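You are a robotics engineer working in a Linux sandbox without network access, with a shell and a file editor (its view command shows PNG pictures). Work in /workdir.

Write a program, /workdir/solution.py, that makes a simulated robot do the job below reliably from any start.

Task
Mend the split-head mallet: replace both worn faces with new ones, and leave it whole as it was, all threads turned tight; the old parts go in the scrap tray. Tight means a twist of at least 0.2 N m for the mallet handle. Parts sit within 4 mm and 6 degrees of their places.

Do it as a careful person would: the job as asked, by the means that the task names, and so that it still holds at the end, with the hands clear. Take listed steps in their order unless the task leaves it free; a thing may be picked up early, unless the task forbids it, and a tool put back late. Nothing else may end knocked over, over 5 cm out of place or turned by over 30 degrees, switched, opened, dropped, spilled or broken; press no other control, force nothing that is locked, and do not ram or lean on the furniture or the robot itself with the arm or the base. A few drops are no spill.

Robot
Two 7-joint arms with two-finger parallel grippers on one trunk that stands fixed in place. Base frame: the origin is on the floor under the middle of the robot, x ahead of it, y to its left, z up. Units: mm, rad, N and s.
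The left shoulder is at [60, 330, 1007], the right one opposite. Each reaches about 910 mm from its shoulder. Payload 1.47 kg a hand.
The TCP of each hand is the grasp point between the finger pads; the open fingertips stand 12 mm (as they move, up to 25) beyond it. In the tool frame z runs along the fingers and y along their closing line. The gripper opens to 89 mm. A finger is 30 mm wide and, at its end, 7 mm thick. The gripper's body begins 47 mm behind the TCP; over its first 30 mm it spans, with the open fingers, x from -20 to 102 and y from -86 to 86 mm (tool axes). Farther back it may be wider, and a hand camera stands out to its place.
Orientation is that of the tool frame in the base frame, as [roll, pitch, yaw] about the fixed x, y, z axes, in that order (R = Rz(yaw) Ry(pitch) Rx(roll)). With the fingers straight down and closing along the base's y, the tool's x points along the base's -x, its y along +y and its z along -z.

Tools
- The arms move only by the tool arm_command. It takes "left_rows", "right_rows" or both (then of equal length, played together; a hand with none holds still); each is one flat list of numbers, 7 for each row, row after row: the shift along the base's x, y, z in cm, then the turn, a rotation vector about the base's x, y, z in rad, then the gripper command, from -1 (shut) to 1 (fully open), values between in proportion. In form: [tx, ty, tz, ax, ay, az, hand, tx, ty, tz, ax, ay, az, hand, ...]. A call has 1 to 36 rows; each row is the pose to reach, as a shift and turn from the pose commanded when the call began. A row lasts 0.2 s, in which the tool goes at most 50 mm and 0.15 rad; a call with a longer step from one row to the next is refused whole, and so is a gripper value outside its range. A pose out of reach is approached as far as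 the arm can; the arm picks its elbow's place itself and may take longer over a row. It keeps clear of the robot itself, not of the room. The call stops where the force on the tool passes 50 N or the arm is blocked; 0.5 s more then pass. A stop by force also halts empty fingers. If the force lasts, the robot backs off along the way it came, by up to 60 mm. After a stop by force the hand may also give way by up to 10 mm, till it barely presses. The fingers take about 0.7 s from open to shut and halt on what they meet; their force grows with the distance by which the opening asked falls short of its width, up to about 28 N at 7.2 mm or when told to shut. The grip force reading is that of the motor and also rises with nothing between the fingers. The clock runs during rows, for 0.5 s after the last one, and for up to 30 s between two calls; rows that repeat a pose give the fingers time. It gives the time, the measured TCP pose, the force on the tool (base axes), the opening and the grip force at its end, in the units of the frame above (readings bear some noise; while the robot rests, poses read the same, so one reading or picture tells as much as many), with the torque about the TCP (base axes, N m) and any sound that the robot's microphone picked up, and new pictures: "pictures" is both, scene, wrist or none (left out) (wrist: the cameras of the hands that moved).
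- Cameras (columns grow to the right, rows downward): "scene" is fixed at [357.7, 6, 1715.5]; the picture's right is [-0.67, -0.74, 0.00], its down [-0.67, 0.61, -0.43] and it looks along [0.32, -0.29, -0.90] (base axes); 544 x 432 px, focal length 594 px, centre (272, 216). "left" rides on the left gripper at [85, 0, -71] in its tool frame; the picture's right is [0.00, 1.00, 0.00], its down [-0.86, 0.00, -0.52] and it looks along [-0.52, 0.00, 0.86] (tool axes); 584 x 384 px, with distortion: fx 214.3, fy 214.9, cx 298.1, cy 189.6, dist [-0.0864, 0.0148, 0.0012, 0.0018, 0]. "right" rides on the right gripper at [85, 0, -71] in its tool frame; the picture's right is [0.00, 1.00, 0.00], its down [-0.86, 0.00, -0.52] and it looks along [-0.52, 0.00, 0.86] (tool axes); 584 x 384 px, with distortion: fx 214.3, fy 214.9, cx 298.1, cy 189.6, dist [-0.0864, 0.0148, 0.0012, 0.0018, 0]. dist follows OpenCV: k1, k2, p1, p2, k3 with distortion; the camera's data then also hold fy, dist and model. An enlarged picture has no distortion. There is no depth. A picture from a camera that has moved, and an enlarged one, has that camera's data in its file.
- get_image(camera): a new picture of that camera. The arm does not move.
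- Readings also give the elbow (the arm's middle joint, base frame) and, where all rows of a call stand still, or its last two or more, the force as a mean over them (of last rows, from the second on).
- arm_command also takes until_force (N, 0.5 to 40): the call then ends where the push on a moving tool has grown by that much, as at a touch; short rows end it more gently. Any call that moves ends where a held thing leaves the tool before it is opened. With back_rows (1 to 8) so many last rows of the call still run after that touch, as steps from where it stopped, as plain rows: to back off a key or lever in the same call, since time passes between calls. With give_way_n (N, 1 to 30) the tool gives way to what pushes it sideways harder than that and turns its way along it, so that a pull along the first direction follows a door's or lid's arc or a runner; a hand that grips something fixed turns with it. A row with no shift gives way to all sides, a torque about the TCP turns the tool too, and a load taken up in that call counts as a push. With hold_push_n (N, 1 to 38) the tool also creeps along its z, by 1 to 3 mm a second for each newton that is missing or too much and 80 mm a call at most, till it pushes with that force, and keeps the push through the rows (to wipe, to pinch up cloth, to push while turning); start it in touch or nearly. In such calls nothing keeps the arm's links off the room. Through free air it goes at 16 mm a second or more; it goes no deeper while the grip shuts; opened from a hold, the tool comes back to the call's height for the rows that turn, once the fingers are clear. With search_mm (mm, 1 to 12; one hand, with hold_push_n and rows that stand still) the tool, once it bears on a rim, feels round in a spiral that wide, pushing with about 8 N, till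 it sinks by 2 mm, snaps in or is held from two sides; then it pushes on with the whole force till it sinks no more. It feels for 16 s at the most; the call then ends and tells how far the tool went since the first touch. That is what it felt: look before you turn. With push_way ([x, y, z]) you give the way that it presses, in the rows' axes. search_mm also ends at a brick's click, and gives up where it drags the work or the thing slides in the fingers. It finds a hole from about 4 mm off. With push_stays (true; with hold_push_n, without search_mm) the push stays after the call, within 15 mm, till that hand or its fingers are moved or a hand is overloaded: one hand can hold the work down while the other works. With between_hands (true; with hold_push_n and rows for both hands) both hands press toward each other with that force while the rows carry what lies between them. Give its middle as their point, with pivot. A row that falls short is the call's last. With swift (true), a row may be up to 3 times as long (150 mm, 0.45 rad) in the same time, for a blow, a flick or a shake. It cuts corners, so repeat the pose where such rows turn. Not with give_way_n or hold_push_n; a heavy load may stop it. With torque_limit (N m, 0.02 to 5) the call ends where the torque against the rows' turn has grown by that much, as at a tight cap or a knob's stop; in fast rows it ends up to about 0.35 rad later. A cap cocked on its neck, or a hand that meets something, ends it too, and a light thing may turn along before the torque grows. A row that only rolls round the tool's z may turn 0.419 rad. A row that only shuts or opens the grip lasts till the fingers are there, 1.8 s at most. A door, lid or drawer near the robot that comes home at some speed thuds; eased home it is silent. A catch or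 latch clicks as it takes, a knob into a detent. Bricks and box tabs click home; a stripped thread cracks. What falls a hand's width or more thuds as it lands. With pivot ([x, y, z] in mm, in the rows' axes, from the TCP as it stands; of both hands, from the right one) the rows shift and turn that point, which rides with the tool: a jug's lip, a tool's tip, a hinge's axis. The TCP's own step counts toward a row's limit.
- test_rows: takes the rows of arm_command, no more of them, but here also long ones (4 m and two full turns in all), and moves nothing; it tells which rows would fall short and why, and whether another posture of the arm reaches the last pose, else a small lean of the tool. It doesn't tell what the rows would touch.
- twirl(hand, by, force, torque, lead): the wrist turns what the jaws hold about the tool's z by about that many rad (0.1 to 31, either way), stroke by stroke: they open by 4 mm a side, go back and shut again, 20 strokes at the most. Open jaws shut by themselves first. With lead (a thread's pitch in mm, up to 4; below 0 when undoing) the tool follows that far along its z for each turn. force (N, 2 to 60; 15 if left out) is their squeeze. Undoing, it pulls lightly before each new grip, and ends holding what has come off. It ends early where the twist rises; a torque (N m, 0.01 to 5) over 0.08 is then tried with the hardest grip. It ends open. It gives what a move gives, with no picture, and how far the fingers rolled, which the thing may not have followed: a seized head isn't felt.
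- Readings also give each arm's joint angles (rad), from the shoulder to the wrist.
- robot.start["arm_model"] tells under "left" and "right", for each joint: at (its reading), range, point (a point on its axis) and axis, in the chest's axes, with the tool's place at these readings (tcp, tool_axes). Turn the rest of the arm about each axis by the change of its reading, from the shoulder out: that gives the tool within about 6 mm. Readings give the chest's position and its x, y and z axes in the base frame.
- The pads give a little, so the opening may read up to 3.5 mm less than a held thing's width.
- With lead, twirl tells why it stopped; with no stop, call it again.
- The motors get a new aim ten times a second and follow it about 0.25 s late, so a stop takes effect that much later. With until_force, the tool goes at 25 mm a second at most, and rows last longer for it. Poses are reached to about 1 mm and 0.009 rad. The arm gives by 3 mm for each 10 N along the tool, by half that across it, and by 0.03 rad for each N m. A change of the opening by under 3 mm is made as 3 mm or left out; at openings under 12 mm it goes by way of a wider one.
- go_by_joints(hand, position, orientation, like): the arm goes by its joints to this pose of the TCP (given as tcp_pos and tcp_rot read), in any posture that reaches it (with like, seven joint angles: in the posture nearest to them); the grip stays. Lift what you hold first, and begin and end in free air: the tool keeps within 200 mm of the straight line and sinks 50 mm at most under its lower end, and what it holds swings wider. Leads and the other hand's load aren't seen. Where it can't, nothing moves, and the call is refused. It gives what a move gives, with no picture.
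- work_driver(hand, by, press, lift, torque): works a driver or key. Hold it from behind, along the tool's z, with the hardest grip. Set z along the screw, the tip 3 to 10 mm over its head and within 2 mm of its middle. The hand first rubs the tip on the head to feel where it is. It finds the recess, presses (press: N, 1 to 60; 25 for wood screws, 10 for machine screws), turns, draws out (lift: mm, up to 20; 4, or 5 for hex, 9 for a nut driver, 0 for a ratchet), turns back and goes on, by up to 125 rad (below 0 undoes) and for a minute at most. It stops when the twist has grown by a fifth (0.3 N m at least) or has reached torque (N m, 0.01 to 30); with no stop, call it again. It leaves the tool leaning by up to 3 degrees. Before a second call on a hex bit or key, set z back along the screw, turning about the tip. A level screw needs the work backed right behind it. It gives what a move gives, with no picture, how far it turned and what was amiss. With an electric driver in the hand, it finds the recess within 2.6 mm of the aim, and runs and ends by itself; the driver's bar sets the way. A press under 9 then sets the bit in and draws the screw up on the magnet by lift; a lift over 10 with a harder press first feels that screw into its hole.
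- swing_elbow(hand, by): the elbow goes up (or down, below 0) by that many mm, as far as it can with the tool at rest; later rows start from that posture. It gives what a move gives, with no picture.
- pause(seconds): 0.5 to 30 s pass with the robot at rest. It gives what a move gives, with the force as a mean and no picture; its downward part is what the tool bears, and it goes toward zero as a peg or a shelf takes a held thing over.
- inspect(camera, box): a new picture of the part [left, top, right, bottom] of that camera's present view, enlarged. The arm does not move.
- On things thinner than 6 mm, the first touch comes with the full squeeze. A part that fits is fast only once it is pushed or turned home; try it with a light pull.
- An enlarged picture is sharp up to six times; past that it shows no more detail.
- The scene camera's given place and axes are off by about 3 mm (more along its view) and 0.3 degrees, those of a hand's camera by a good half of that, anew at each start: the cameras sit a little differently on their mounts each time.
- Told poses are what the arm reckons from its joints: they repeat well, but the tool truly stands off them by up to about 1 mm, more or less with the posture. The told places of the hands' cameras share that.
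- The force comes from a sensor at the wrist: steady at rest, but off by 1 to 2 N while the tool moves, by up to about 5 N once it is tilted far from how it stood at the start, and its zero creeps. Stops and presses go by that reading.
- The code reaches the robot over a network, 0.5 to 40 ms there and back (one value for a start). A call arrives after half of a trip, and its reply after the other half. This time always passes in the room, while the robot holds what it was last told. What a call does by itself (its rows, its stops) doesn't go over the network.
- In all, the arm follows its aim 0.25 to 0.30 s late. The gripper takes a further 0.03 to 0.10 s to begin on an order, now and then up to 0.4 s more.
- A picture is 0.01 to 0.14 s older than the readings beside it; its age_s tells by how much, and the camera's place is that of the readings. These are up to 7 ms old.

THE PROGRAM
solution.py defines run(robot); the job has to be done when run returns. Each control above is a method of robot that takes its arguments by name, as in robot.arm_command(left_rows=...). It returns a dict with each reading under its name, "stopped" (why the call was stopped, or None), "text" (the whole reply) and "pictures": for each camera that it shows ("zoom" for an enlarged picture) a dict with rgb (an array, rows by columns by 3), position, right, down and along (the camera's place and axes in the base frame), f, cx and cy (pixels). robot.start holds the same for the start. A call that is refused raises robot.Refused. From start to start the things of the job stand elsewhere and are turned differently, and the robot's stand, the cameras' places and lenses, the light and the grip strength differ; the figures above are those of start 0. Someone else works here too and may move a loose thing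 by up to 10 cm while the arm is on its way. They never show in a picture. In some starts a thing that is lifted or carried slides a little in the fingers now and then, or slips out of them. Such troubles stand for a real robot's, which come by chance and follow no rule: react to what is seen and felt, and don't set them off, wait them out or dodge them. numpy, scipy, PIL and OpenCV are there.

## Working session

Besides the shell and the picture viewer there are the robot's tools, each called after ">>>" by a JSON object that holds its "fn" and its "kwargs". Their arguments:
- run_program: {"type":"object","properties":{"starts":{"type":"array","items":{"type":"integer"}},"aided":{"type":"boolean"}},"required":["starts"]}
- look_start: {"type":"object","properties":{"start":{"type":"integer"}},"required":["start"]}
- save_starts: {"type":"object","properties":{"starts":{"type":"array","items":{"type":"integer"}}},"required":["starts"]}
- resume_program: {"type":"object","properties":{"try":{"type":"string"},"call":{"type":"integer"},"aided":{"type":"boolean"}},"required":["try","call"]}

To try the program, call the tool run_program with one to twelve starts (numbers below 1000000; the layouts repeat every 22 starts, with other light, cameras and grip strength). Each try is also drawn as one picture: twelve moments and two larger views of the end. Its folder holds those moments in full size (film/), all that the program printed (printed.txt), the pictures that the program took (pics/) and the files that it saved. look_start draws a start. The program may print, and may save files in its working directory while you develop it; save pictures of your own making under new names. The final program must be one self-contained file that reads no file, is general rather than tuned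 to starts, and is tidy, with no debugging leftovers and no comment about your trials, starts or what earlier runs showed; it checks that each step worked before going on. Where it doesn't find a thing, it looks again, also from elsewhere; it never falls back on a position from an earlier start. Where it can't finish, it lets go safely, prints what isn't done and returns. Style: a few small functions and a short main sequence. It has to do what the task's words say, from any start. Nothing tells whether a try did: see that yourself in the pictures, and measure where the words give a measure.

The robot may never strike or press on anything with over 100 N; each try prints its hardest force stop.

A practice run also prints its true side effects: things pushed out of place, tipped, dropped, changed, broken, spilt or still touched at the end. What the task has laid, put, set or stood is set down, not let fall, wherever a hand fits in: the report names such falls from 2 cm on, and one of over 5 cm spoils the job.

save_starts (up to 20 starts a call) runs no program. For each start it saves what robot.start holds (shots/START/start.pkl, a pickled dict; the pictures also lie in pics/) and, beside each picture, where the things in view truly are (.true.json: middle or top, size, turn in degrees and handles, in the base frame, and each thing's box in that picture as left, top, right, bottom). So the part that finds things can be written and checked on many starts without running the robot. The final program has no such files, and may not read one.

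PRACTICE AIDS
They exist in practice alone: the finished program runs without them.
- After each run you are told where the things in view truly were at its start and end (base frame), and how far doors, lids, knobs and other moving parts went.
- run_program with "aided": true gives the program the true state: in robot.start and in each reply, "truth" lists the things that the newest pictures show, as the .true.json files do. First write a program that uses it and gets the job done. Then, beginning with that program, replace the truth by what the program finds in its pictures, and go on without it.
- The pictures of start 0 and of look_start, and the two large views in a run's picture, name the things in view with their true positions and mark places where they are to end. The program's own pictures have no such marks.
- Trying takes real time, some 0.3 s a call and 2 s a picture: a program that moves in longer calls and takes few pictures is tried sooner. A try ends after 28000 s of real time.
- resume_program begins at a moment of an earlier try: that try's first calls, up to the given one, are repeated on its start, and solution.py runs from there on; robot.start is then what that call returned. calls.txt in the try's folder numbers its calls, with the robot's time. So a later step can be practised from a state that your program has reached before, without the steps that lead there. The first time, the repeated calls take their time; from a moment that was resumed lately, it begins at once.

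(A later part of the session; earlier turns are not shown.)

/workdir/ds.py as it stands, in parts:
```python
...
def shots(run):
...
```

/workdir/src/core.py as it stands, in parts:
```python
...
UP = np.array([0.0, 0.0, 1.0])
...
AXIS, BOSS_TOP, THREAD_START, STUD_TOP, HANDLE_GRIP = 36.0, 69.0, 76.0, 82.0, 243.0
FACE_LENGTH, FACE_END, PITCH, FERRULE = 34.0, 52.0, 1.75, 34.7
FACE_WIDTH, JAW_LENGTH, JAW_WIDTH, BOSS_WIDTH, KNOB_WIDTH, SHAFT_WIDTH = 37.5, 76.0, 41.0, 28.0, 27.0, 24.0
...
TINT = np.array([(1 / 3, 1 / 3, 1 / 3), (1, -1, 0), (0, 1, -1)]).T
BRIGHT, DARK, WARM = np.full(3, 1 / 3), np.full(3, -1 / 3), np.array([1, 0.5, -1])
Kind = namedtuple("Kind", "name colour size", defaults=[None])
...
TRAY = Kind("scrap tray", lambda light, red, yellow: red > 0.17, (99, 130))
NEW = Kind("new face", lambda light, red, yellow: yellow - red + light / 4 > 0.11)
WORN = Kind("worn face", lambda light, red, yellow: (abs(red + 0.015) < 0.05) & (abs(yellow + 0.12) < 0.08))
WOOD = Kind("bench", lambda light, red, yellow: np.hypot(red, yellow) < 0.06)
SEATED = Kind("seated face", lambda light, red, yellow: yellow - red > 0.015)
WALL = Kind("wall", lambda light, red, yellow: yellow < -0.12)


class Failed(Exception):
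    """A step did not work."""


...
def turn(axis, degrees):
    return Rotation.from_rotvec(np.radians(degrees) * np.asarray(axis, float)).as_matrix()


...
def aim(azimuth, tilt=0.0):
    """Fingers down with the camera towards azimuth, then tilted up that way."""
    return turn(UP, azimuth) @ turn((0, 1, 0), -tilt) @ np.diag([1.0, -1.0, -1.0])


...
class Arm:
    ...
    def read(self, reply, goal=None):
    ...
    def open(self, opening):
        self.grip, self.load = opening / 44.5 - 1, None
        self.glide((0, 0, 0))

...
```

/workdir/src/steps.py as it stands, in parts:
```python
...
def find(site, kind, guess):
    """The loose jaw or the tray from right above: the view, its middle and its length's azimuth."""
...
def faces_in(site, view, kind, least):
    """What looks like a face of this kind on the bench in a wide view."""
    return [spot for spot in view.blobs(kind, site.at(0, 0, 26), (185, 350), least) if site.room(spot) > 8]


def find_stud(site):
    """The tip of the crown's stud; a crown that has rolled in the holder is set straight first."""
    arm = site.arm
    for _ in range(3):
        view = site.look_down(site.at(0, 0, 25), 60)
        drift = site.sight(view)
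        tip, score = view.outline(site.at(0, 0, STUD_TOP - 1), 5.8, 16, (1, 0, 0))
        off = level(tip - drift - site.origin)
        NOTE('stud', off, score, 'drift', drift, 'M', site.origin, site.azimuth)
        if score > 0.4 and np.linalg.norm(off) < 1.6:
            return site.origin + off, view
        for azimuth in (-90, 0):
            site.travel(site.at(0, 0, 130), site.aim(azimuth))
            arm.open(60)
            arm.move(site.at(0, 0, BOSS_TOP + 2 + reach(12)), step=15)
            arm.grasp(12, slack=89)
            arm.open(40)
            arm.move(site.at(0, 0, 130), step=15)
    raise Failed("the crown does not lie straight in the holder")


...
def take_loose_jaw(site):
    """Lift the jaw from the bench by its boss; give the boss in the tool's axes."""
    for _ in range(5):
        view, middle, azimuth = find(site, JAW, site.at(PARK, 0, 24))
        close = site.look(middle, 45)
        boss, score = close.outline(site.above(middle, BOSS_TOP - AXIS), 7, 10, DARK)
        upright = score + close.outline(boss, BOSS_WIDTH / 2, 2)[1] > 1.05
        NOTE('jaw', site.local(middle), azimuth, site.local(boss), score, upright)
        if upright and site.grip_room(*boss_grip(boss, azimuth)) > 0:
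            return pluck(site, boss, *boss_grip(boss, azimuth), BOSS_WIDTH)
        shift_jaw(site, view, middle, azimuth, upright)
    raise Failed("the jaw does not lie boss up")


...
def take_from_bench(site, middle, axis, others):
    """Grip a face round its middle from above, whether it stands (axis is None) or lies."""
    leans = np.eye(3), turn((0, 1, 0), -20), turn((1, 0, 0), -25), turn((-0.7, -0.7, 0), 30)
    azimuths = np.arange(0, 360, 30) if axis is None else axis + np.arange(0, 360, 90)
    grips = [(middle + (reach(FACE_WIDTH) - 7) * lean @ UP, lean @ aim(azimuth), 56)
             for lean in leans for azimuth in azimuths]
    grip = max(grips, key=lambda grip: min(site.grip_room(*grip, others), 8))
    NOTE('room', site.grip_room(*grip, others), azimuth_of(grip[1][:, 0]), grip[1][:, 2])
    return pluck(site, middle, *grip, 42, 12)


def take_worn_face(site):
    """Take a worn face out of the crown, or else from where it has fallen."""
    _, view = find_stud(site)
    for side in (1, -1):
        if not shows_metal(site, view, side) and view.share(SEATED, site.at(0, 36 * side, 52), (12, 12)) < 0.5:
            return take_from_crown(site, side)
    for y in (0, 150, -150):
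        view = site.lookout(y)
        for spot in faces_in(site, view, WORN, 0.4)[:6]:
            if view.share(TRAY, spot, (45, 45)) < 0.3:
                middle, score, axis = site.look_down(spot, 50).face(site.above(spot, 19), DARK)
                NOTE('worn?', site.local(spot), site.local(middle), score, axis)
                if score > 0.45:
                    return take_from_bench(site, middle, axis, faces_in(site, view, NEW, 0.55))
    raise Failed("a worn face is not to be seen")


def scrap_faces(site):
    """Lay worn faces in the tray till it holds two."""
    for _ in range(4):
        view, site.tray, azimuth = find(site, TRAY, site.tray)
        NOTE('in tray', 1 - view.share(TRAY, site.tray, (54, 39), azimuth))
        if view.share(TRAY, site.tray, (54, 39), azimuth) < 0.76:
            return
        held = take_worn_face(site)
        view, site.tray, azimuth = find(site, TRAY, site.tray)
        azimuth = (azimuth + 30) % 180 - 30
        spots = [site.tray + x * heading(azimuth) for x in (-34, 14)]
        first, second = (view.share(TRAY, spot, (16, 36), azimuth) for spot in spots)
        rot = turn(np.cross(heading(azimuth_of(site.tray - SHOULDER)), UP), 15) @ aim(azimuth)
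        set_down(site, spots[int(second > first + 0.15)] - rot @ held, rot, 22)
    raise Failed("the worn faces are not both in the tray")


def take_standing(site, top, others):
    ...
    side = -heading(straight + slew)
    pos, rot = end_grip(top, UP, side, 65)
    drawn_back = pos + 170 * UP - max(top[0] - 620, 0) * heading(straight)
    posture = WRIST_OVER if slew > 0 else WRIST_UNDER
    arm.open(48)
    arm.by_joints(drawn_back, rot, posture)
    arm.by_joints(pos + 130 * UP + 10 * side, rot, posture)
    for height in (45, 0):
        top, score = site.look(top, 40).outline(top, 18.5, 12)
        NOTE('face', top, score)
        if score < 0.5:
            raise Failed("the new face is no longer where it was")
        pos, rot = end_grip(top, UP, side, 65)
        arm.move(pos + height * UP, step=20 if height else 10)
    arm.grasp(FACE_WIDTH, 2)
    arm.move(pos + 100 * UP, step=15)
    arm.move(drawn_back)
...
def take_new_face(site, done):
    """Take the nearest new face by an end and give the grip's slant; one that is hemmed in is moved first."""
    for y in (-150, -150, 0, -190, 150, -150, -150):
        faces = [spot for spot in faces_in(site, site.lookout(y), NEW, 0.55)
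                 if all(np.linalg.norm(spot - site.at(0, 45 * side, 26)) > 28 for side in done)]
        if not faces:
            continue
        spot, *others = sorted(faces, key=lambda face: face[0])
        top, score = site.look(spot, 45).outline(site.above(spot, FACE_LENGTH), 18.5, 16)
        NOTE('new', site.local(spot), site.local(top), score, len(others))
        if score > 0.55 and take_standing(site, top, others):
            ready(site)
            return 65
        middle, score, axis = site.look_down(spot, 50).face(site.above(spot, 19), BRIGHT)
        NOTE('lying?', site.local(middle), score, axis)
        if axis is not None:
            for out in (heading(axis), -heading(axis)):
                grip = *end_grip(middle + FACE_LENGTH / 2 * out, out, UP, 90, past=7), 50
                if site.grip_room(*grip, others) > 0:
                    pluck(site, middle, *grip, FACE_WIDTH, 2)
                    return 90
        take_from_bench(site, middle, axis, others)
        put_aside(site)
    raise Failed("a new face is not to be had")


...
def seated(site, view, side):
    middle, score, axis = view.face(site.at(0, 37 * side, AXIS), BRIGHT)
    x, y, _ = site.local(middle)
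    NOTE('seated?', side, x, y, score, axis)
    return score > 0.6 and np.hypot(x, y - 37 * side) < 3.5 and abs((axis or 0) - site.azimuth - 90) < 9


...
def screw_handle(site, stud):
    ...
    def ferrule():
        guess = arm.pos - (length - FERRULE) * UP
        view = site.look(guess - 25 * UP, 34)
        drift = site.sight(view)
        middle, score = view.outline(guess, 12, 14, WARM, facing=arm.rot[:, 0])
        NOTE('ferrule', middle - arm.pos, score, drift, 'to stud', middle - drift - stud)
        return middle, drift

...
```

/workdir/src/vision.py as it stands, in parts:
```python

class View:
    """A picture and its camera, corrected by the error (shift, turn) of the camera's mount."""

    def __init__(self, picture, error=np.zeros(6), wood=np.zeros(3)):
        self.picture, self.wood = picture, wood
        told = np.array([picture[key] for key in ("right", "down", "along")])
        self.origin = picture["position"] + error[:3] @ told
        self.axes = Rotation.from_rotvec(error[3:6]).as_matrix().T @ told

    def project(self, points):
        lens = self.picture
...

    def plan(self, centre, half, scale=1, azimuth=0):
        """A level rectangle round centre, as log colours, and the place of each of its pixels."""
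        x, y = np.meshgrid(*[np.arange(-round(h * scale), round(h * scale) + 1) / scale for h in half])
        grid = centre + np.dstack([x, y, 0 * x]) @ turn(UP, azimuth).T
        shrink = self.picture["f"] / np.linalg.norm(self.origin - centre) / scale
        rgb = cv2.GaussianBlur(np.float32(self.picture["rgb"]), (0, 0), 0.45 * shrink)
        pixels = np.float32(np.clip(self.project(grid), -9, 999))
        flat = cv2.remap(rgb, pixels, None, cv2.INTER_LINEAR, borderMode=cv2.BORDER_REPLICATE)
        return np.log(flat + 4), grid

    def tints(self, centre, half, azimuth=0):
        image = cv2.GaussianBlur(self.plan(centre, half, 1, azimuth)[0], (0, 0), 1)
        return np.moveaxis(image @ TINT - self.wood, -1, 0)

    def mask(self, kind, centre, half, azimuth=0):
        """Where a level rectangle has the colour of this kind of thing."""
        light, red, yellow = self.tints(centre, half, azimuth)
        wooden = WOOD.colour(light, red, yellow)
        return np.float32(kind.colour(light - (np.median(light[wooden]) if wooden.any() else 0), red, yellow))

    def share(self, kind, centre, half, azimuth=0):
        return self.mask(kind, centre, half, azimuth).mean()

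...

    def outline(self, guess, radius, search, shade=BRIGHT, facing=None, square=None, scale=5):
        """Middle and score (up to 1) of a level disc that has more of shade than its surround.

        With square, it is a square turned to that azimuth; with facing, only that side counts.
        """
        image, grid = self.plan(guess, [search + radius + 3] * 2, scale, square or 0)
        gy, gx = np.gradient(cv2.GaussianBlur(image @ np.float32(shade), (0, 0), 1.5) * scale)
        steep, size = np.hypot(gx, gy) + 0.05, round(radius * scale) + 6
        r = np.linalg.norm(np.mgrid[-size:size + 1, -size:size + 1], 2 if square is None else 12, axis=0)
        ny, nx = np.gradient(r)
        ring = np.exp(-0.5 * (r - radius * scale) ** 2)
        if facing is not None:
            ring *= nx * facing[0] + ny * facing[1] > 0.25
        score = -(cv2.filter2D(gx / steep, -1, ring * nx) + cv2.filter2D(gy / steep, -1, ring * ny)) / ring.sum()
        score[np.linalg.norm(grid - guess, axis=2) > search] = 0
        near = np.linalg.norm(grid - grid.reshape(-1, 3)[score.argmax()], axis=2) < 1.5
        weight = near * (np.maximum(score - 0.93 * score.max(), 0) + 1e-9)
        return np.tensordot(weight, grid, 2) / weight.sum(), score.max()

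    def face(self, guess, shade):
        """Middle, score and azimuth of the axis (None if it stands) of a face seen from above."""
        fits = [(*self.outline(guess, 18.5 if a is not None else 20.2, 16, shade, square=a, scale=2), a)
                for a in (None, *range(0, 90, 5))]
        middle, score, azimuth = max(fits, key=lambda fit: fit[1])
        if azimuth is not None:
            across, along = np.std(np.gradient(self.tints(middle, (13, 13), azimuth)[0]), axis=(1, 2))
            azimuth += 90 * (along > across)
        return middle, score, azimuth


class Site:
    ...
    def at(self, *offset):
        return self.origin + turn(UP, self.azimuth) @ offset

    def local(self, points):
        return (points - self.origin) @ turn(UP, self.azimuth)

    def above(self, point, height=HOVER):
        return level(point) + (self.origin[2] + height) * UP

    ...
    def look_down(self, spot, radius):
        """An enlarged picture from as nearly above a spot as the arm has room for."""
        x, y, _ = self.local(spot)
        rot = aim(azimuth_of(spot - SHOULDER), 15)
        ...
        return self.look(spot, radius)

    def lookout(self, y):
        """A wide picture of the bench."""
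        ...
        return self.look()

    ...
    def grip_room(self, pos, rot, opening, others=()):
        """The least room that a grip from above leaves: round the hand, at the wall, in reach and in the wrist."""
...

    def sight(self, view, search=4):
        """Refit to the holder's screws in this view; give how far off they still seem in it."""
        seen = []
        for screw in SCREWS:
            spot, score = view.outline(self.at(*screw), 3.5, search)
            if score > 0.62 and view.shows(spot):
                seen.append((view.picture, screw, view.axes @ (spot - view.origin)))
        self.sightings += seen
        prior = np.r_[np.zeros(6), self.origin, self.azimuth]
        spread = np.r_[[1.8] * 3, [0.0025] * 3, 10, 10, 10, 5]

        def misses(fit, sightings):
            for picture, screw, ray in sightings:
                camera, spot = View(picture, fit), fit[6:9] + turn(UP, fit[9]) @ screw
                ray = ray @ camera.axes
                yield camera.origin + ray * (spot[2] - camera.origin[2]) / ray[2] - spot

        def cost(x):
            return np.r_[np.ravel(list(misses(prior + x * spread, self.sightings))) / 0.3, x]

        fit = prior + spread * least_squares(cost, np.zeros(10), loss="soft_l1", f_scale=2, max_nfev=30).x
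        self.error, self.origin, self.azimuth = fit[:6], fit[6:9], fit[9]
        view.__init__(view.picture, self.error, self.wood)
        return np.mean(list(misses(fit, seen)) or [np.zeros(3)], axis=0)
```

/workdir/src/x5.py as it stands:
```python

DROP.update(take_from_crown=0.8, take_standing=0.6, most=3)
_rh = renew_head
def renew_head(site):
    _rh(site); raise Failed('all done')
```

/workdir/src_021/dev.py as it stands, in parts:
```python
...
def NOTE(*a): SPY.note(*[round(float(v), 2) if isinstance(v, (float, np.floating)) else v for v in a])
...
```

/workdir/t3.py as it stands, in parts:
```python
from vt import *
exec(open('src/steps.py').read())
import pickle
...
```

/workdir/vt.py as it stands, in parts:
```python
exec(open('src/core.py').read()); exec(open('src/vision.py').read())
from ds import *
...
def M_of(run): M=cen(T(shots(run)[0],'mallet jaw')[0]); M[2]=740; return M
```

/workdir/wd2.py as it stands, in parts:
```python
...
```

View /workdir/pics/t1.png

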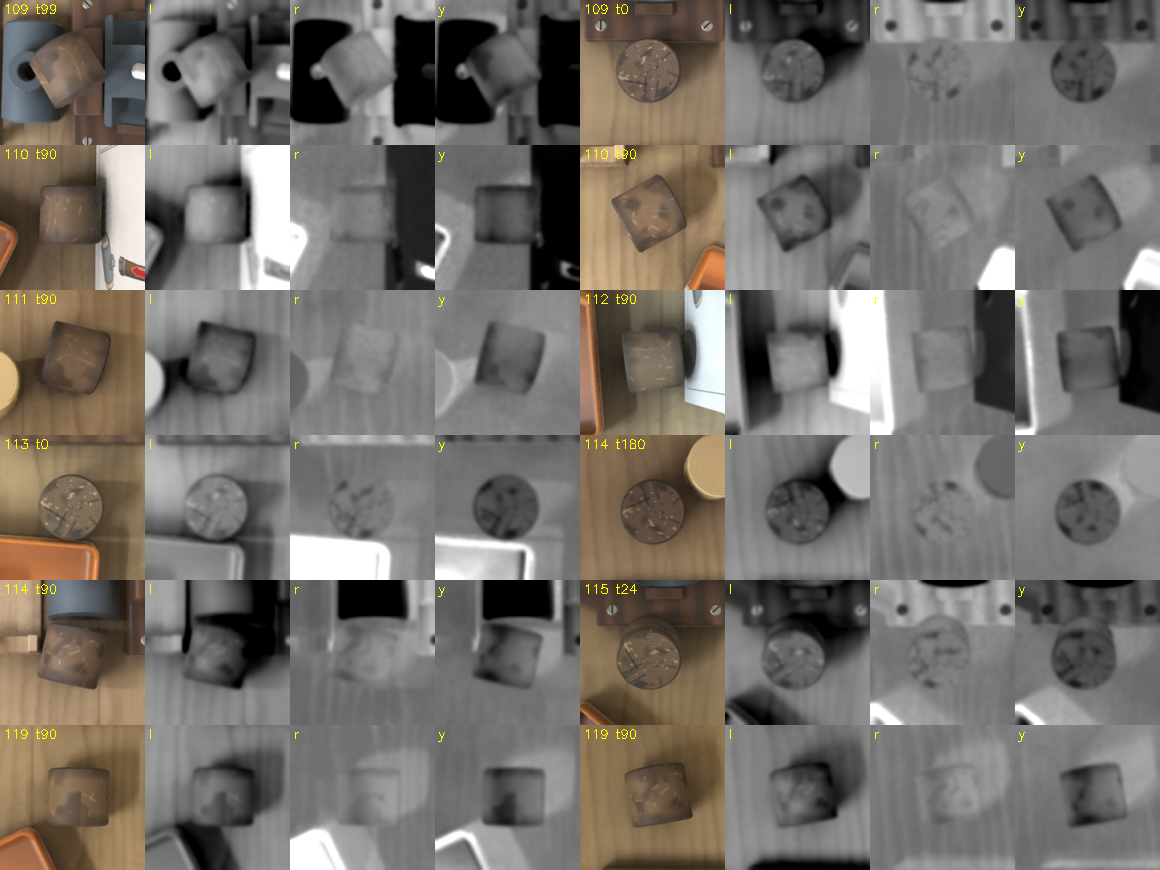

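```bash
cd /workdir && cat > wd3.py <<'E'
from wd2 import *
def tn(v,c,half,scale,az,blur=1):
    im,grid=v.plan(c,half,scale,az); l,r,y=np.moveaxis(cv2.GaussianBlur(im,(0,0),blur)@TINT-v.wood,-1,0); w=WOOD.colour(l,r,y)
    return l-(np.median(l[w]) if w.any() else 0),r,y,grid
def soft(l,r,y): return np.clip((-y-0.02)/0.05,0,1)*np.clip((y+0.24)/0.05,0,1)*np.clip((0.07-abs(r+0.015))/0.03,0,1)
def soft2(l,r,y): return soft(l,r,y)*np.clip((0.4-l)/0.15,0,1)
def outl(v,g,radius,search,fn,square,scale=2):
    l,r,y,grid=tn(v,g,[search+radius+3]*2,scale,square or 0,1.5)
    gy,gx=np.gradient(cv2.GaussianBlur(fn(l,r,y),(0,0),1.5)*scale)
    steep,size=np.hypot(gx,gy)+0.05,round(radius*scale)+6
    rr=np.linalg.norm(np.mgrid[-size:size+1,-size:size+1],2 if square is None else 12,axis=0); ny,nx=np.gradient(rr); ring=np.exp(-0.5*(rr-radius*scale)**2)
    sc=-(cv2.filter2D(gx/steep,-1,ring*nx)+cv2.filter2D(gy/steep,-1,ring*ny))/ring.sum()
    sc[np.linalg.norm(grid-g,axis=2)>search]=0
    return grid.reshape(-1,3)[sc.argmax()],sc.max()
def face(v,g,fn,rs=18.5,rd=20.5): return max([(*outl(v,g,rs if a is not None else rd,18,fn,a),a) for a in (None,*range(0,90,10))],key=lambda f:f[1])
def centre(v): 
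    p=v.picture; d=np.array([(292-p['cx'])/p['f'],(192-p['cy'])/p['f'],1])@v.axes; return v.origin+d*(759-v.origin[2])/d[2]
if __name__=='__main__':
  for fn,rs in ((soft,18.5),(soft2,18.5),(soft2,19.5)):
    tr=[];fa=[]
    for s in C:
        v=V(s); g=centre(v); m,sc,a=face(v,g,fn,rs)
        d=[(np.linalg.norm((cen(t)-m)[:2]),np.linalg.norm((cen(t)-g)[:2]),t['tilt']) for t in s['loose']]
        l,r,y,_=tn(v,m,(13,13),1,a or 0); sh=soft(l,r,y).mean()
        if d and min(x[1] for x in d)<18: x=min(d); tr.append((round(sc,2),round(sh,2),round(x[0]),int(x[2]),a))
        elif not d or min(x[1] for x in d)>40: fa.append((round(sc,2),round(sh,2),*np.round(m-s['M'])[:2]))
    print('true',[tuple(map(lambda x:x if x is None else float(x),t)) for t in sorted(tr,key=lambda t:t[0])[:14]]); print('false',len(fa),np.array(sorted(fa)[::-1][:6]).tolist())
E
python wd3.py
```

```text
true [(0.38, 0.82, 9.0, 99.0, 60.0), (0.39, 0.81, 10.0, 99.0, 60.0), (0.39, 0.82, 7.0, 99.0, 60.0), (0.46, 0.94, 1.0, 90.0, 80.0), (0.51, 0.97, 2.0, 90.0, None), (0.56, 0.81, 1.0, 90.0, 10.0), (0.57, 0.8, 2.0, 90.0, 10.0), (0.58, 0.79, 2.0, 90.0, 10.0), (0.58, 0.99, 5.0, 24.0, None), (0.62, 0.98, 4.0, 90.0, 0.0), (0.62, 1.0, 5.0, 24.0, None), (0.63, 0.98, 2.0, 90.0, 0.0), (0.64, 0.99, 5.0, 24.0, None), (0.64, 1.0, 5.0, 24.0, None)]
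false 103 [[0.58, 0.9, -122.0, 31.0], [0.56, 0.94, -123.0, 29.0], [0.53, 0.94, -123.0, 30.0], [0.53, 0.89, -122.0, 20.0], [0.52, 0.9, -122.0, 27.0], [0.52, 0.9, -122.0, -31.0]]
true [(0.25, 0.26, 21.0, 99.0, 0.0), (0.26, 0.32, 10.0, 99.0, None), (0.38, 0.82, 9.0, 99.0, 60.0), (0.46, 0.94, 1.0, 90.0, 80.0), (0.51, 0.97, 2.0, 90.0, None), (0.56, 0.81, 1.0, 90.0, 10.0), (0.57, 0.8, 2.0, 90.0, 10.0), (0.58, 0.79, 2.0, 90.0, 10.0), (0.58, 0.99, 5.0, 24.0, None), (0.62, 0.98, 4.0, 90.0, 0.0), (0.62, 1.0, 5.0, 24.0, None), (0.63, 0.98, 2.0, 90.0, 0.0), (0.64, 0.99, 5.0, 24.0, None), (0.64, 1.0, 5.0, 24.0, None)]
false 103 [[0.58, 0.9, -122.0, 31.0], [0.56, 0.94, -123.0, 29.0], [0.53, 0.94, -123.0, 30.0], [0.53, 0.89, -122.0, 20.0], [0.52, 0.9, -122.0, 27.0], [0.52, 0.9, -122.0, -31.0]]
true [(0.28, 0.55, 2.0, 99.0, 50.0), (0.32, 0.32, 10.0, 99.0, 0.0), (0.37, 0.78, 9.0, 99.0, 60.0), (0.52, 0.97, 2.0, 90.0, 0.0), (0.56, 0.95, 2.0, 90.0, 80.0), (0.58, 0.99, 5.0, 24.0, None), (0.59, 0.77, 2.0, 90.0, 10.0), (0.6, 0.72, 4.0, 90.0, 0.0), (0.61, 0.81, 2.0, 90.0, 10.0), (0.61, 0.81, 2.0, 90.0, 10.0), (0.61, 0.73, 4.0, 90.0, 0.0), (0.62, 0.98, 3.0, 90.0, 0.0), (0.62, 1.0, 5.0, 24.0, None), (0.63, 0.75, 4.0, 90.0, 0.0)]
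false 103 [[0.49, 0.95, -121.0, 28.0], [0.48, 0.89, -119.0, 30.0], [0.46, 0.95, -121.0, 29.0], [0.46, 0.91, -120.0, 26.0], [0.45, 0.86, -119.0, -30.0], [0.45, 0.46, -123.0, 40.0]]
```

```bash
cd /workdir && cat > wd4.py <<'E'
from wd3 import *
tr=[];fa=[]
for s in C:
    v=V(s); g=centre(v); m,sc,a=face(v,g,soft,19.3)
    d=[np.linalg.norm((cen(t)-g)[:2]) for t in s['loose']]
    l,r,y,_=tn(v,m,(50,50),1,a or 0); c=l[35:66,35:66]
    row=np.round([sc,np.percentile(c,15),np.median(c),np.median(y[35:66,35:66]),*(m-s['M'])[:2]],2)
    if d and min(d)<18: tr.append(row)
    elif (not d or min(d)>40) and sc>0.33: fa.append(row)
tr=np.array(tr);fa=np.array(fa)
print('true',len(tr));print(np.percentile(tr[:,:4],(0,10,50,90,100),axis=0));print('false',len(fa));print(np.percentile(fa[:,:4],(0,10,50,90,100),axis=0)); print(fa[abs(fa[:,4]+120)>15])
for name,fn in (('old',WORN.colour),('soft',soft),('dark',lambda l,r,y:soft(l,r,y)*np.clip((0.25-l)/0.2,0,1)),('dark2',lambda l,r,y:soft(l,r,y)*np.clip((0.1-l)/0.2,0,1))):
    K=Kind('w',fn); out=[]
    for s in W:
        v=V(s); tray=cen(T(s,'scrap tray')[0])
        r=np.hypot(*np.mgrid[-26:27,-26:27]); core,rim=r<17,abs(r-23)<3
        c=s['M']+(0,0,26); score=cv2.filter2D(v.mask(K,c,(185,350)),-1,core/core.sum()-0.7*rim/rim.sum())
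        B=[]
        for _ in range(12):
            _,mx,_,(x,y)=cv2.minMaxLoc(score); cv2.circle(score,(x,y),32,0,-1); p=c+(x-185,y-350,0)
            if p[0]>520 and np.linalg.norm((p-tray)[:2])>45: B.append((p,mx))
        for t in s['loose']:
            if np.linalg.norm((cen(t)-tray)[:2])<45: continue
            k=[i for i,(p,_) in enumerate(B) if np.linalg.norm((p-cen(t))[:2])<20]
            out.append(f"{k[0]}:{B[k[0]][1]:.2f}" if k else '-')
    print(name,*out)
E
python wd4.py
```

```text
true 23
[[ 0.38 -0.58 -0.33 -0.12]
 [ 0.42 -0.51 -0.3  -0.11]
 [ 0.64 -0.32 -0.19 -0.09]
 [ 0.83 -0.14  0.   -0.08]
 [ 0.86 -0.11  0.04 -0.07]]
false 65
[[ 0.33 -0.55 -0.4  -0.11]
 [ 0.34 -0.32 -0.01 -0.07]
 [ 0.41  0.    0.12 -0.06]
 [ 0.45  0.05  0.15 -0.05]
 [ 0.49  0.09  0.19 -0.03]]
[[   0.41   -0.54   -0.38   -0.09   20.74   53.34]
 [   0.37   -0.02    0.13   -0.05   59.95  110.95]
 [   0.37   -0.15   -0.05   -0.05  -37.82  235.98]
 [   0.34    0.09    0.13   -0.03   56.91   80.14]
 [   0.45   -0.32   -0.16   -0.09   20.97   54.71]
 [   0.35   -0.15   -0.06   -0.05  -45.81  238.08]
 [   0.35   -0.16   -0.07   -0.05  -42.36  238.77]
 [   0.41   -0.55   -0.4    -0.11   22.67   57.27]
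 [   0.34   -0.06   -0.     -0.05   31.7   103.93]
 [   0.34   -0.05    0.01   -0.04   32.28  104.4 ]
 [   0.34   -0.07   -0.01   -0.05   32.08  103.19]
 [   0.36   -0.06   -0.     -0.05   33.56  103.46]
 [   0.34   -0.01    0.03   -0.04 -165.5   130.36]
 [   0.38    0.      0.04   -0.04 -167.34  170.69]
 [   0.34   -0.      0.02   -0.04 -164.92  -17.38]
 [   0.33   -0.      0.04   -0.05 -165.45  -89.6 ]
 [   0.41   -0.      0.02   -0.05 -165.8    10.44]
 [   0.36    0.      0.03   -0.05 -166.75   11.63]
 [   0.34   -0.03   -0.     -0.05   39.12   96.81]]Traceback (most recent call last):
  File "/workdir/wd4.py", line 15, in <module>
    v=V(s); tray=cen(T(s,'scrap tray')[0])
                     ~~~~~~~~~~~~~~~~~^^^
IndexError: list index out of range
```

```bash
cd /workdir && python - <<'E'
s=open('wd4.py').read()
a=s.index('tr=[]'); b=s.index("for name,fn")
s=s[:a]+"TR={}\nfor s in C+W:\n    if T(s,'scrap tray'): TR[s['run']]=cen(T(s,'scrap tray')[0])\n"+s[b:].replace("tray=cen(T(s,'scrap tray')[0])","tray=TR[s['run']]")
open('wd4.py','w').write(s)
E
python wd4.py
```

```text
old 1:0.68 0:0.70 0:0.77 1:0.68 0:0.73 4:0.43 1:0.60 0:0.69 0:0.72 0:0.77 2:0.64 0:0.70 0:0.78 0:0.71 0:0.69 1:0.61 0:0.73 0:0.83 0:0.78 0:0.85 1:0.71 0:0.85 1:0.73 0:0.84 1:0.75 0:0.99 1:0.71 0:0.90 1:0.74 0:0.84 0:0.78 0:0.74 0:0.74 0:0.79 1:0.78 0:0.74 0:0.79 0:0.83 0:0.80
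soft 0:0.73 1:0.67 0:0.80 1:0.62 0:0.75 4:0.40 1:0.56 0:0.66 0:0.69 0:0.73 0:0.65 0:0.63 0:0.78 0:0.66 0:0.61 0:0.57 0:0.68 0:0.85 0:0.81 0:0.86 1:0.62 0:0.80 1:0.63 0:0.77 1:0.68 0:0.94 1:0.62 0:0.85 1:0.63 0:0.77 0:0.78 0:0.77 0:0.75 0:0.76 1:0.71 0:0.75 0:0.75 0:0.80 0:0.77
dark 0:0.73 1:0.66 0:0.80 1:0.62 0:0.75 2:0.40 1:0.57 0:0.58 0:0.63 0:0.71 0:0.60 0:0.63 0:0.78 0:0.66 0:0.61 0:0.57 0:0.68 0:0.85 0:0.81 0:0.86 1:0.65 0:0.80 1:0.64 0:0.77 1:0.71 0:0.94 1:0.66 0:0.85 1:0.64 0:0.77 0:0.78 0:0.77 0:0.75 0:0.76 1:0.71 0:0.75 0:0.75 0:0.80 0:0.77
dark2 0:0.74 1:0.54 0:0.80 1:0.53 0:0.76 1:0.52 0:0.62 1:0.44 0:0.46 0:0.50 0:0.48 0:0.63 0:0.78 0:0.66 0:0.62 0:0.57 0:0.69 0:0.84 0:0.81 0:0.85 1:0.53 0:0.80 1:0.64 0:0.77 1:0.58 0:0.94 1:0.55 0:0.85 1:0.64 0:0.77 0:0.78 0:0.76 0:0.75 1:0.69 0:0.71 0:0.71 0:0.73 0:0.76 0:0.70
```

```bash
cd /workdir && python - <<'E'
p='src/core.py'; s=open(p).read()
a=s.index('BRIGHT, DARK, WARM'); b=s.index('Kind = ')
s=s[:a]+s[b:]
s=s.replace('''WORN = Kind("worn face", lambda light, red, yellow: (abs(red + 0.015) < 0.05) & (abs(yellow + 0.12) < 0.08))''',
'''WORN = Kind("worn face", lambda light, red, yellow: np.clip(
    np.minimum(2.2 - abs(yellow + 0.13) / 0.05, 2.3 - abs(red + 0.015) / 0.03), 0, 1))''')
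s=s.replace('''WALL = Kind("wall", lambda light, red, yellow: yellow < -0.12)
''','''WALL = Kind("wall", lambda light, red, yellow: yellow < -0.12)
BRIGHT = Kind("bright part", lambda light, red, yellow: light)
HOLE = Kind("hole", lambda light, red, yellow: -light)
STUD = Kind("stud", lambda light, red, yellow: light + (2 * red + yellow) / 3)
BRASS = Kind("ferrule", lambda light, red, yellow: light / 2 + (5 * red + 7 * yellow) / 6)
''')
open(p,'w').write(s)
p='src/vision.py'; s=open(p).read()
a=s.index('    def plan('); b=s.index('    def share(')
s=s[:a]+'''    def tints(self, centre, half, azimuth=0, scale=1):
        """The colours of a level rectangle round centre, at scale pixels to the mm."""
        grid = plane(centre, half, azimuth, scale)
        shrink = self.picture["f"] / np.linalg.norm(self.origin - centre) / scale
        rgb = cv2.GaussianBlur(np.float32(self.picture["rgb"]), (0, 0), 0.45 * shrink)
        pixels = np.float32(np.clip(self.project(grid), -9, 999))
        flat = cv2.remap(rgb, pixels, None, cv2.INTER_LINEAR, borderMode=cv2.BORDER_REPLICATE)
        return np.moveaxis(cv2.GaussianBlur(np.log(flat + 4), (0, 0), 1) @ TINT - self.wood, -1, 0)

    def mask(self, kind, centre, half, azimuth=0, scale=1):
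        """How much each spot of a level rectangle has the colour of this kind of thing."""
        light, red, yellow = self.tints(centre, half, azimuth, scale)
        wooden = WOOD.colour(light, red, yellow)
        return np.float32(kind.colour(light - (np.median(light[wooden]) if wooden.any() else 0), red, yellow))

'''+s[b:]
s=s.replace('''    def outline(self, guess, radius, search, shade=BRIGHT, facing=None, square=None, scale=5):
        """Middle and score (up to 1) of a level disc that has more of shade than its surround.
''','''    def outline(self, kind, guess, radius, search, facing=None, square=None, scale=5):
        """Middle and score (up to 1) of a level disc that has more of this kind's colour than its surround.
''').replace('''        image, grid = self.plan(guess, [search + radius + 3] * 2, scale, square or 0)
        gy, gx = np.gradient(cv2.GaussianBlur(image @ np.float32(shade), (0, 0), 1.5) * scale)
''','''        area = guess, [search + radius + 3] * 2, square or 0, scale
        grid = plane(*area)
        gy, gx = np.gradient(cv2.GaussianBlur(self.mask(kind, *area), (0, 0), 1.1) * scale)
''').replace('''    def face(self, guess, shade):''','''    def face(self, kind, guess):''').replace('''self.outline(guess, 18.5 if a is not None else 20.2, 16, shade, square=a, scale=2), a)''','''self.outline(kind, guess, 18.8 if a is not None else 20.2, 16, square=a, scale=2), a)''').replace("view.outline(self.at(*screw), 3.5, search)","view.outline(BRIGHT, self.at(*screw), 3.5, search)")
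s=s.replace('''

class View:''','''

def plane(centre, half, azimuth, scale):
    """The points of a level rectangle, scale to the mm."""
    x, y = np.meshgrid(*[np.arange(-round(h * scale), round(h * scale) + 1) / scale for h in half])
    return centre + np.dstack([x, y, 0 * x]) @ turn(UP, azimuth).T


class View:''',1)
open(p,'w').write(s)
p='src/steps.py'; s=open(p).read()
for a,b in (("view.outline(site.at(0, 0, STUD_TOP - 1), 5.8, 16, (1, 0, 0))","view.outline(STUD, site.at(0, 0, STUD_TOP - 1), 5.8, 16)"),
 ("close.outline(site.above(middle, BOSS_TOP - AXIS), 7, 10, DARK)","close.outline(HOLE, site.above(middle, BOSS_TOP - AXIS), 7, 10)"),
 ("close.outline(boss, BOSS_WIDTH / 2, 2)","close.outline(BRIGHT, boss, BOSS_WIDTH / 2, 2)"),
 (".outline(top, 18.5, 12)",".outline(BRIGHT, top, 18.5, 12)"),
 (".outline(site.above(spot, FACE_LENGTH), 18.5, 16)",".outline(BRIGHT, site.above(spot, FACE_LENGTH), 18.5, 16)"),
 (".face(site.above(spot, 19), BRIGHT)",".face(BRIGHT, site.above(spot, 19))"),
 ("view.face(site.at(0, 37 * side, AXIS), BRIGHT)","view.face(BRIGHT, site.at(0, 37 * side, AXIS))"),
 ("view.outline(guess, 12, 14, WARM, facing=arm.rot[:, 0])","view.outline(BRASS, guess, 12, 14, facing=arm.rot[:, 0])"),
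 ("""        view, site.tray, azimuth = find(site, TRAY, site.tray)
        azimuth = (azimuth + 30)""","""        azimuth = (azimuth + 30)"""),
 ("""lean @ aim(azimuth), 56)
             for lean in leans for azimuth in azimuths]""","""lean @ aim(azimuth), opening)
             for lean in leans for opening in (60, 50) for azimuth in azimuths]"""),
 ("min(site.grip_room(*grip, others), 8))","min(site.grip_room(*grip, others), 5))"),
 ):
    assert a in s,a
    s=s.replace(a,b)
a=s.index('    for y in (0, 150, -150):\n        view = site.lookout(y)'); b=s.index('    raise Failed("a worn face is not')
s=s[:a]+'''    for y, least in ((0, 0.55), (150, 0.55), (-150, 0.55), (0, 0.35)):
        view = site.lookout(y)
        spots = [spot for spot in faces_in(site, view, WORN, 0.35) if view.share(TRAY, spot, (45, 45)) < 0.3]
        fits = (site.look_down(spot, 50).face(WORN, site.above(spot, 19)) for spot in spots[:4])
        for middle, score, axis in fits:
            NOTE('worn?', site.local(middle), score, axis)
            if score > least:
                return take_from_bench(site, middle, axis, faces_in(site, view, NEW, 0.55))
'''+s[b:]
open(p,'w').write(s)
E
cat > t7.py <<'E'
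from wd2 import *
def centre(v): 
    p=v.picture; d=np.array([(292-p['cx'])/p['f'],(192-p['cy'])/p['f'],1])@v.axes; return v.origin+d*(759-v.origin[2])/d[2]
tr=[];fa=[]
for s in C:
    v=V(s); g=centre(v); m,sc,a=v.face(WORN,g)
    d=[np.linalg.norm((cen(t)-g)[:2]) for t in s['loose']]
    if d and min(d)<16: tr.append((sc,min(np.linalg.norm((cen(t)-m)[:2]) for t in s['loose'])))
    elif (not d or min(d)>40): fa.append(sc)
print(np.array(sorted(tr)).T,np.sort(fa)[-8:])
r='024_start89'; M=M_of(r)
for s in shots(r):
    if 'renew_faces>find_stud' in s['by']: v=V(s); print([v.face(BRIGHT,M+(0,37*k,36))[1:] for k in (1,-1)],v.outline(STUD,M+(0,0,81),5.8,16))
E
python t7.py
```

```text
[[0.38 0.4  0.4  0.5  0.54 0.57 0.59 0.59 0.6  0.62 0.64 0.65 0.67 0.68 0.69 0.72 0.72 0.74 0.75 0.77 0.77 0.87]
 [9.89 9.55 6.8  1.8  5.18 4.98 0.97 4.75 5.64 1.91 2.17 3.36 2.42 4.06 3.93 3.09 4.06 4.17 2.97 1.14 1.24 3.02]] [0.46 0.46 0.46 0.46 0.46 0.47 0.49 0.5 ]
[(np.float64(0.19262749619162062), np.int64(175)), (np.float64(0.2657222042756715), np.int64(0))] (array([ 704.95, -179.32,  821.  ]), np.float64(0.8660187111694934))
[(np.float64(0.743798606029915), np.int64(90)), (np.float64(0.2732581911838281), np.int64(0))] (array([ 704.68, -179.21,  821.  ]), np.float64(0.8914849328414873))
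[(np.float64(0.7407577559362603), np.int64(90)), (np.float64(0.7651663351411145), np.int64(90))] (array([ 704.49, -179.01,  821.  ]), np.float64(0.9074388554293349))
[(np.float64(0.7412672357147528), np.int64(90)), (np.float64(0.7696399437771754), np.int64(90))] (array([ 704.83, -179.03,  821.  ]), np.float64(0.910610423586025))
[(np.float64(0.7459039923697692), np.int64(90)), (np.float64(0.7694503813170557), np.int64(90))] (array([ 705.  , -178.92,  821.  ]), np.float64(0.9102606403829518))
[(np.float64(0.7447590122126786), np.int64(90)), (np.float64(0.7706499077040427), np.int64(90))] (array([ 705.38, -179.2 ,  821.  ]), np.float64(0.9125764924972812))
[(np.float64(0.7521823697428369), np.int64(90)), (np.float64(0.7709829095753143), np.int64(90))] (array([ 705.25, -178.94,  821.  ]), np.float64(0.9104900874735636))
[(np.float64(0.7487372887430684), np.int64(90)), (np.float64(0.7675801080370998), np.int64(90))] (array([ 705.04, -179.08,  821.  ]), np.float64(0.9080961271329892))
```

```bash
cd /workdir && cat > t7.py <<'E'
from wd2 import *
def centre(v): 
    p=v.picture; d=np.array([(292-p['cx'])/p['f'],(192-p['cy'])/p['f'],1])@v.axes; return v.origin+d*(759-v.origin[2])/d[2]
for top,w in ((0.2,0.15),(0.1,0.1),(0.15,0.3)):
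  K=Kind('',lambda l,r,y: np.minimum(WORN.colour(l,r,y),np.clip((top-l)/w,0,1)))
  tr=[];fa=[]
  for s in C:
    v=V(s); g=centre(v); m,sc,a=v.face(K,g)
    d=[np.linalg.norm((cen(t)-g)[:2]) for t in s['loose']]
    if d and min(d)<16: tr.append((sc,min(np.linalg.norm((cen(t)-m)[:2]) for t in s['loose'])))
    elif (not d or min(d)>40): fa.append((sc,*(m-s['M'])[:2]))
  print(np.array(sorted(tr)).T,np.array(sorted(fa)[-6:]).T)
E
python t7.py
```

```text
[[ 0.27  0.27  0.3   0.5   0.53  0.57  0.59  0.59  0.59  0.62  0.64  0.66  0.66  0.68  0.69  0.72  0.72  0.74  0.75  0.78  0.78  0.87]
 [ 8.2  10.49 18.9   1.8   5.18  4.96  0.97  4.75  5.62  1.91  2.17  3.39  2.56  4.06  3.93  3.09  4.06  4.17  2.97  1.07  1.08  3.02]] [[   0.42    0.42    0.43    0.45    0.46    0.47]
 [-123.37 -166.23 -123.05 -122.01   21.78 -122.01]
 [  29.38   16.44   20.1   -30.93   53.63   30.98]]
[[ 0.25  0.27  0.28  0.5   0.53  0.56  0.58  0.59  0.59  0.62  0.64  0.65  0.65  0.67  0.69  0.72  0.72  0.72  0.72  0.74  0.75  0.87]
 [ 4.93 18.6  10.5   1.83  5.19  4.96  4.76  5.61  0.97  1.91  2.17  2.58  3.41  4.06  3.93  0.98  3.09  4.05  0.88  4.17  2.98  3.02]] [[   0.38    0.39    0.4     0.43    0.43    0.45]
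 [ -44.7  -166.3    22.82 -122.12 -122.37   21.91]
 [ 235.97   10.3    57.53  -30.97   30.96   53.6 ]]
[[ 0.25  0.28  0.29  0.47  0.52  0.54  0.57  0.57  0.59  0.61  0.61  0.62  0.62  0.62  0.64  0.67  0.69  0.7   0.71  0.74  0.75  0.87]
 [21.43 18.49 10.85  2.04  5.09  4.93  5.58  4.68  0.98  1.9   3.42  2.61  0.82  0.83  2.16  4.    3.84  3.92  3.09  4.15  3.01  3.02]] [[   0.36    0.36    0.4     0.42    0.42    0.44]
 [ -45.39 -121.92 -122.11   22.8  -122.2    21.85]
 [ 237.24   27.13  -31.02   57.65   30.99   53.59]]
```

```bash
cd /workdir && sed -i 's/for y, least in ((0, 0.55), (150, 0.55), (-150, 0.55), (0, 0.35)):/for y, least in ((0, 0.53), (150, 0.53), (-150, 0.53), (0, 0.37)):/' src/steps.py && sed -i 's/DROP.update(.*/DROP.update(take_from_crown=0.5, take_standing=0.6, most=3)/' src/x5.py && cat src/core.py src/vision.py src/steps.py src/dev.py src/drop.py src/x5.py > solution.py
```

```text
(no output)
```

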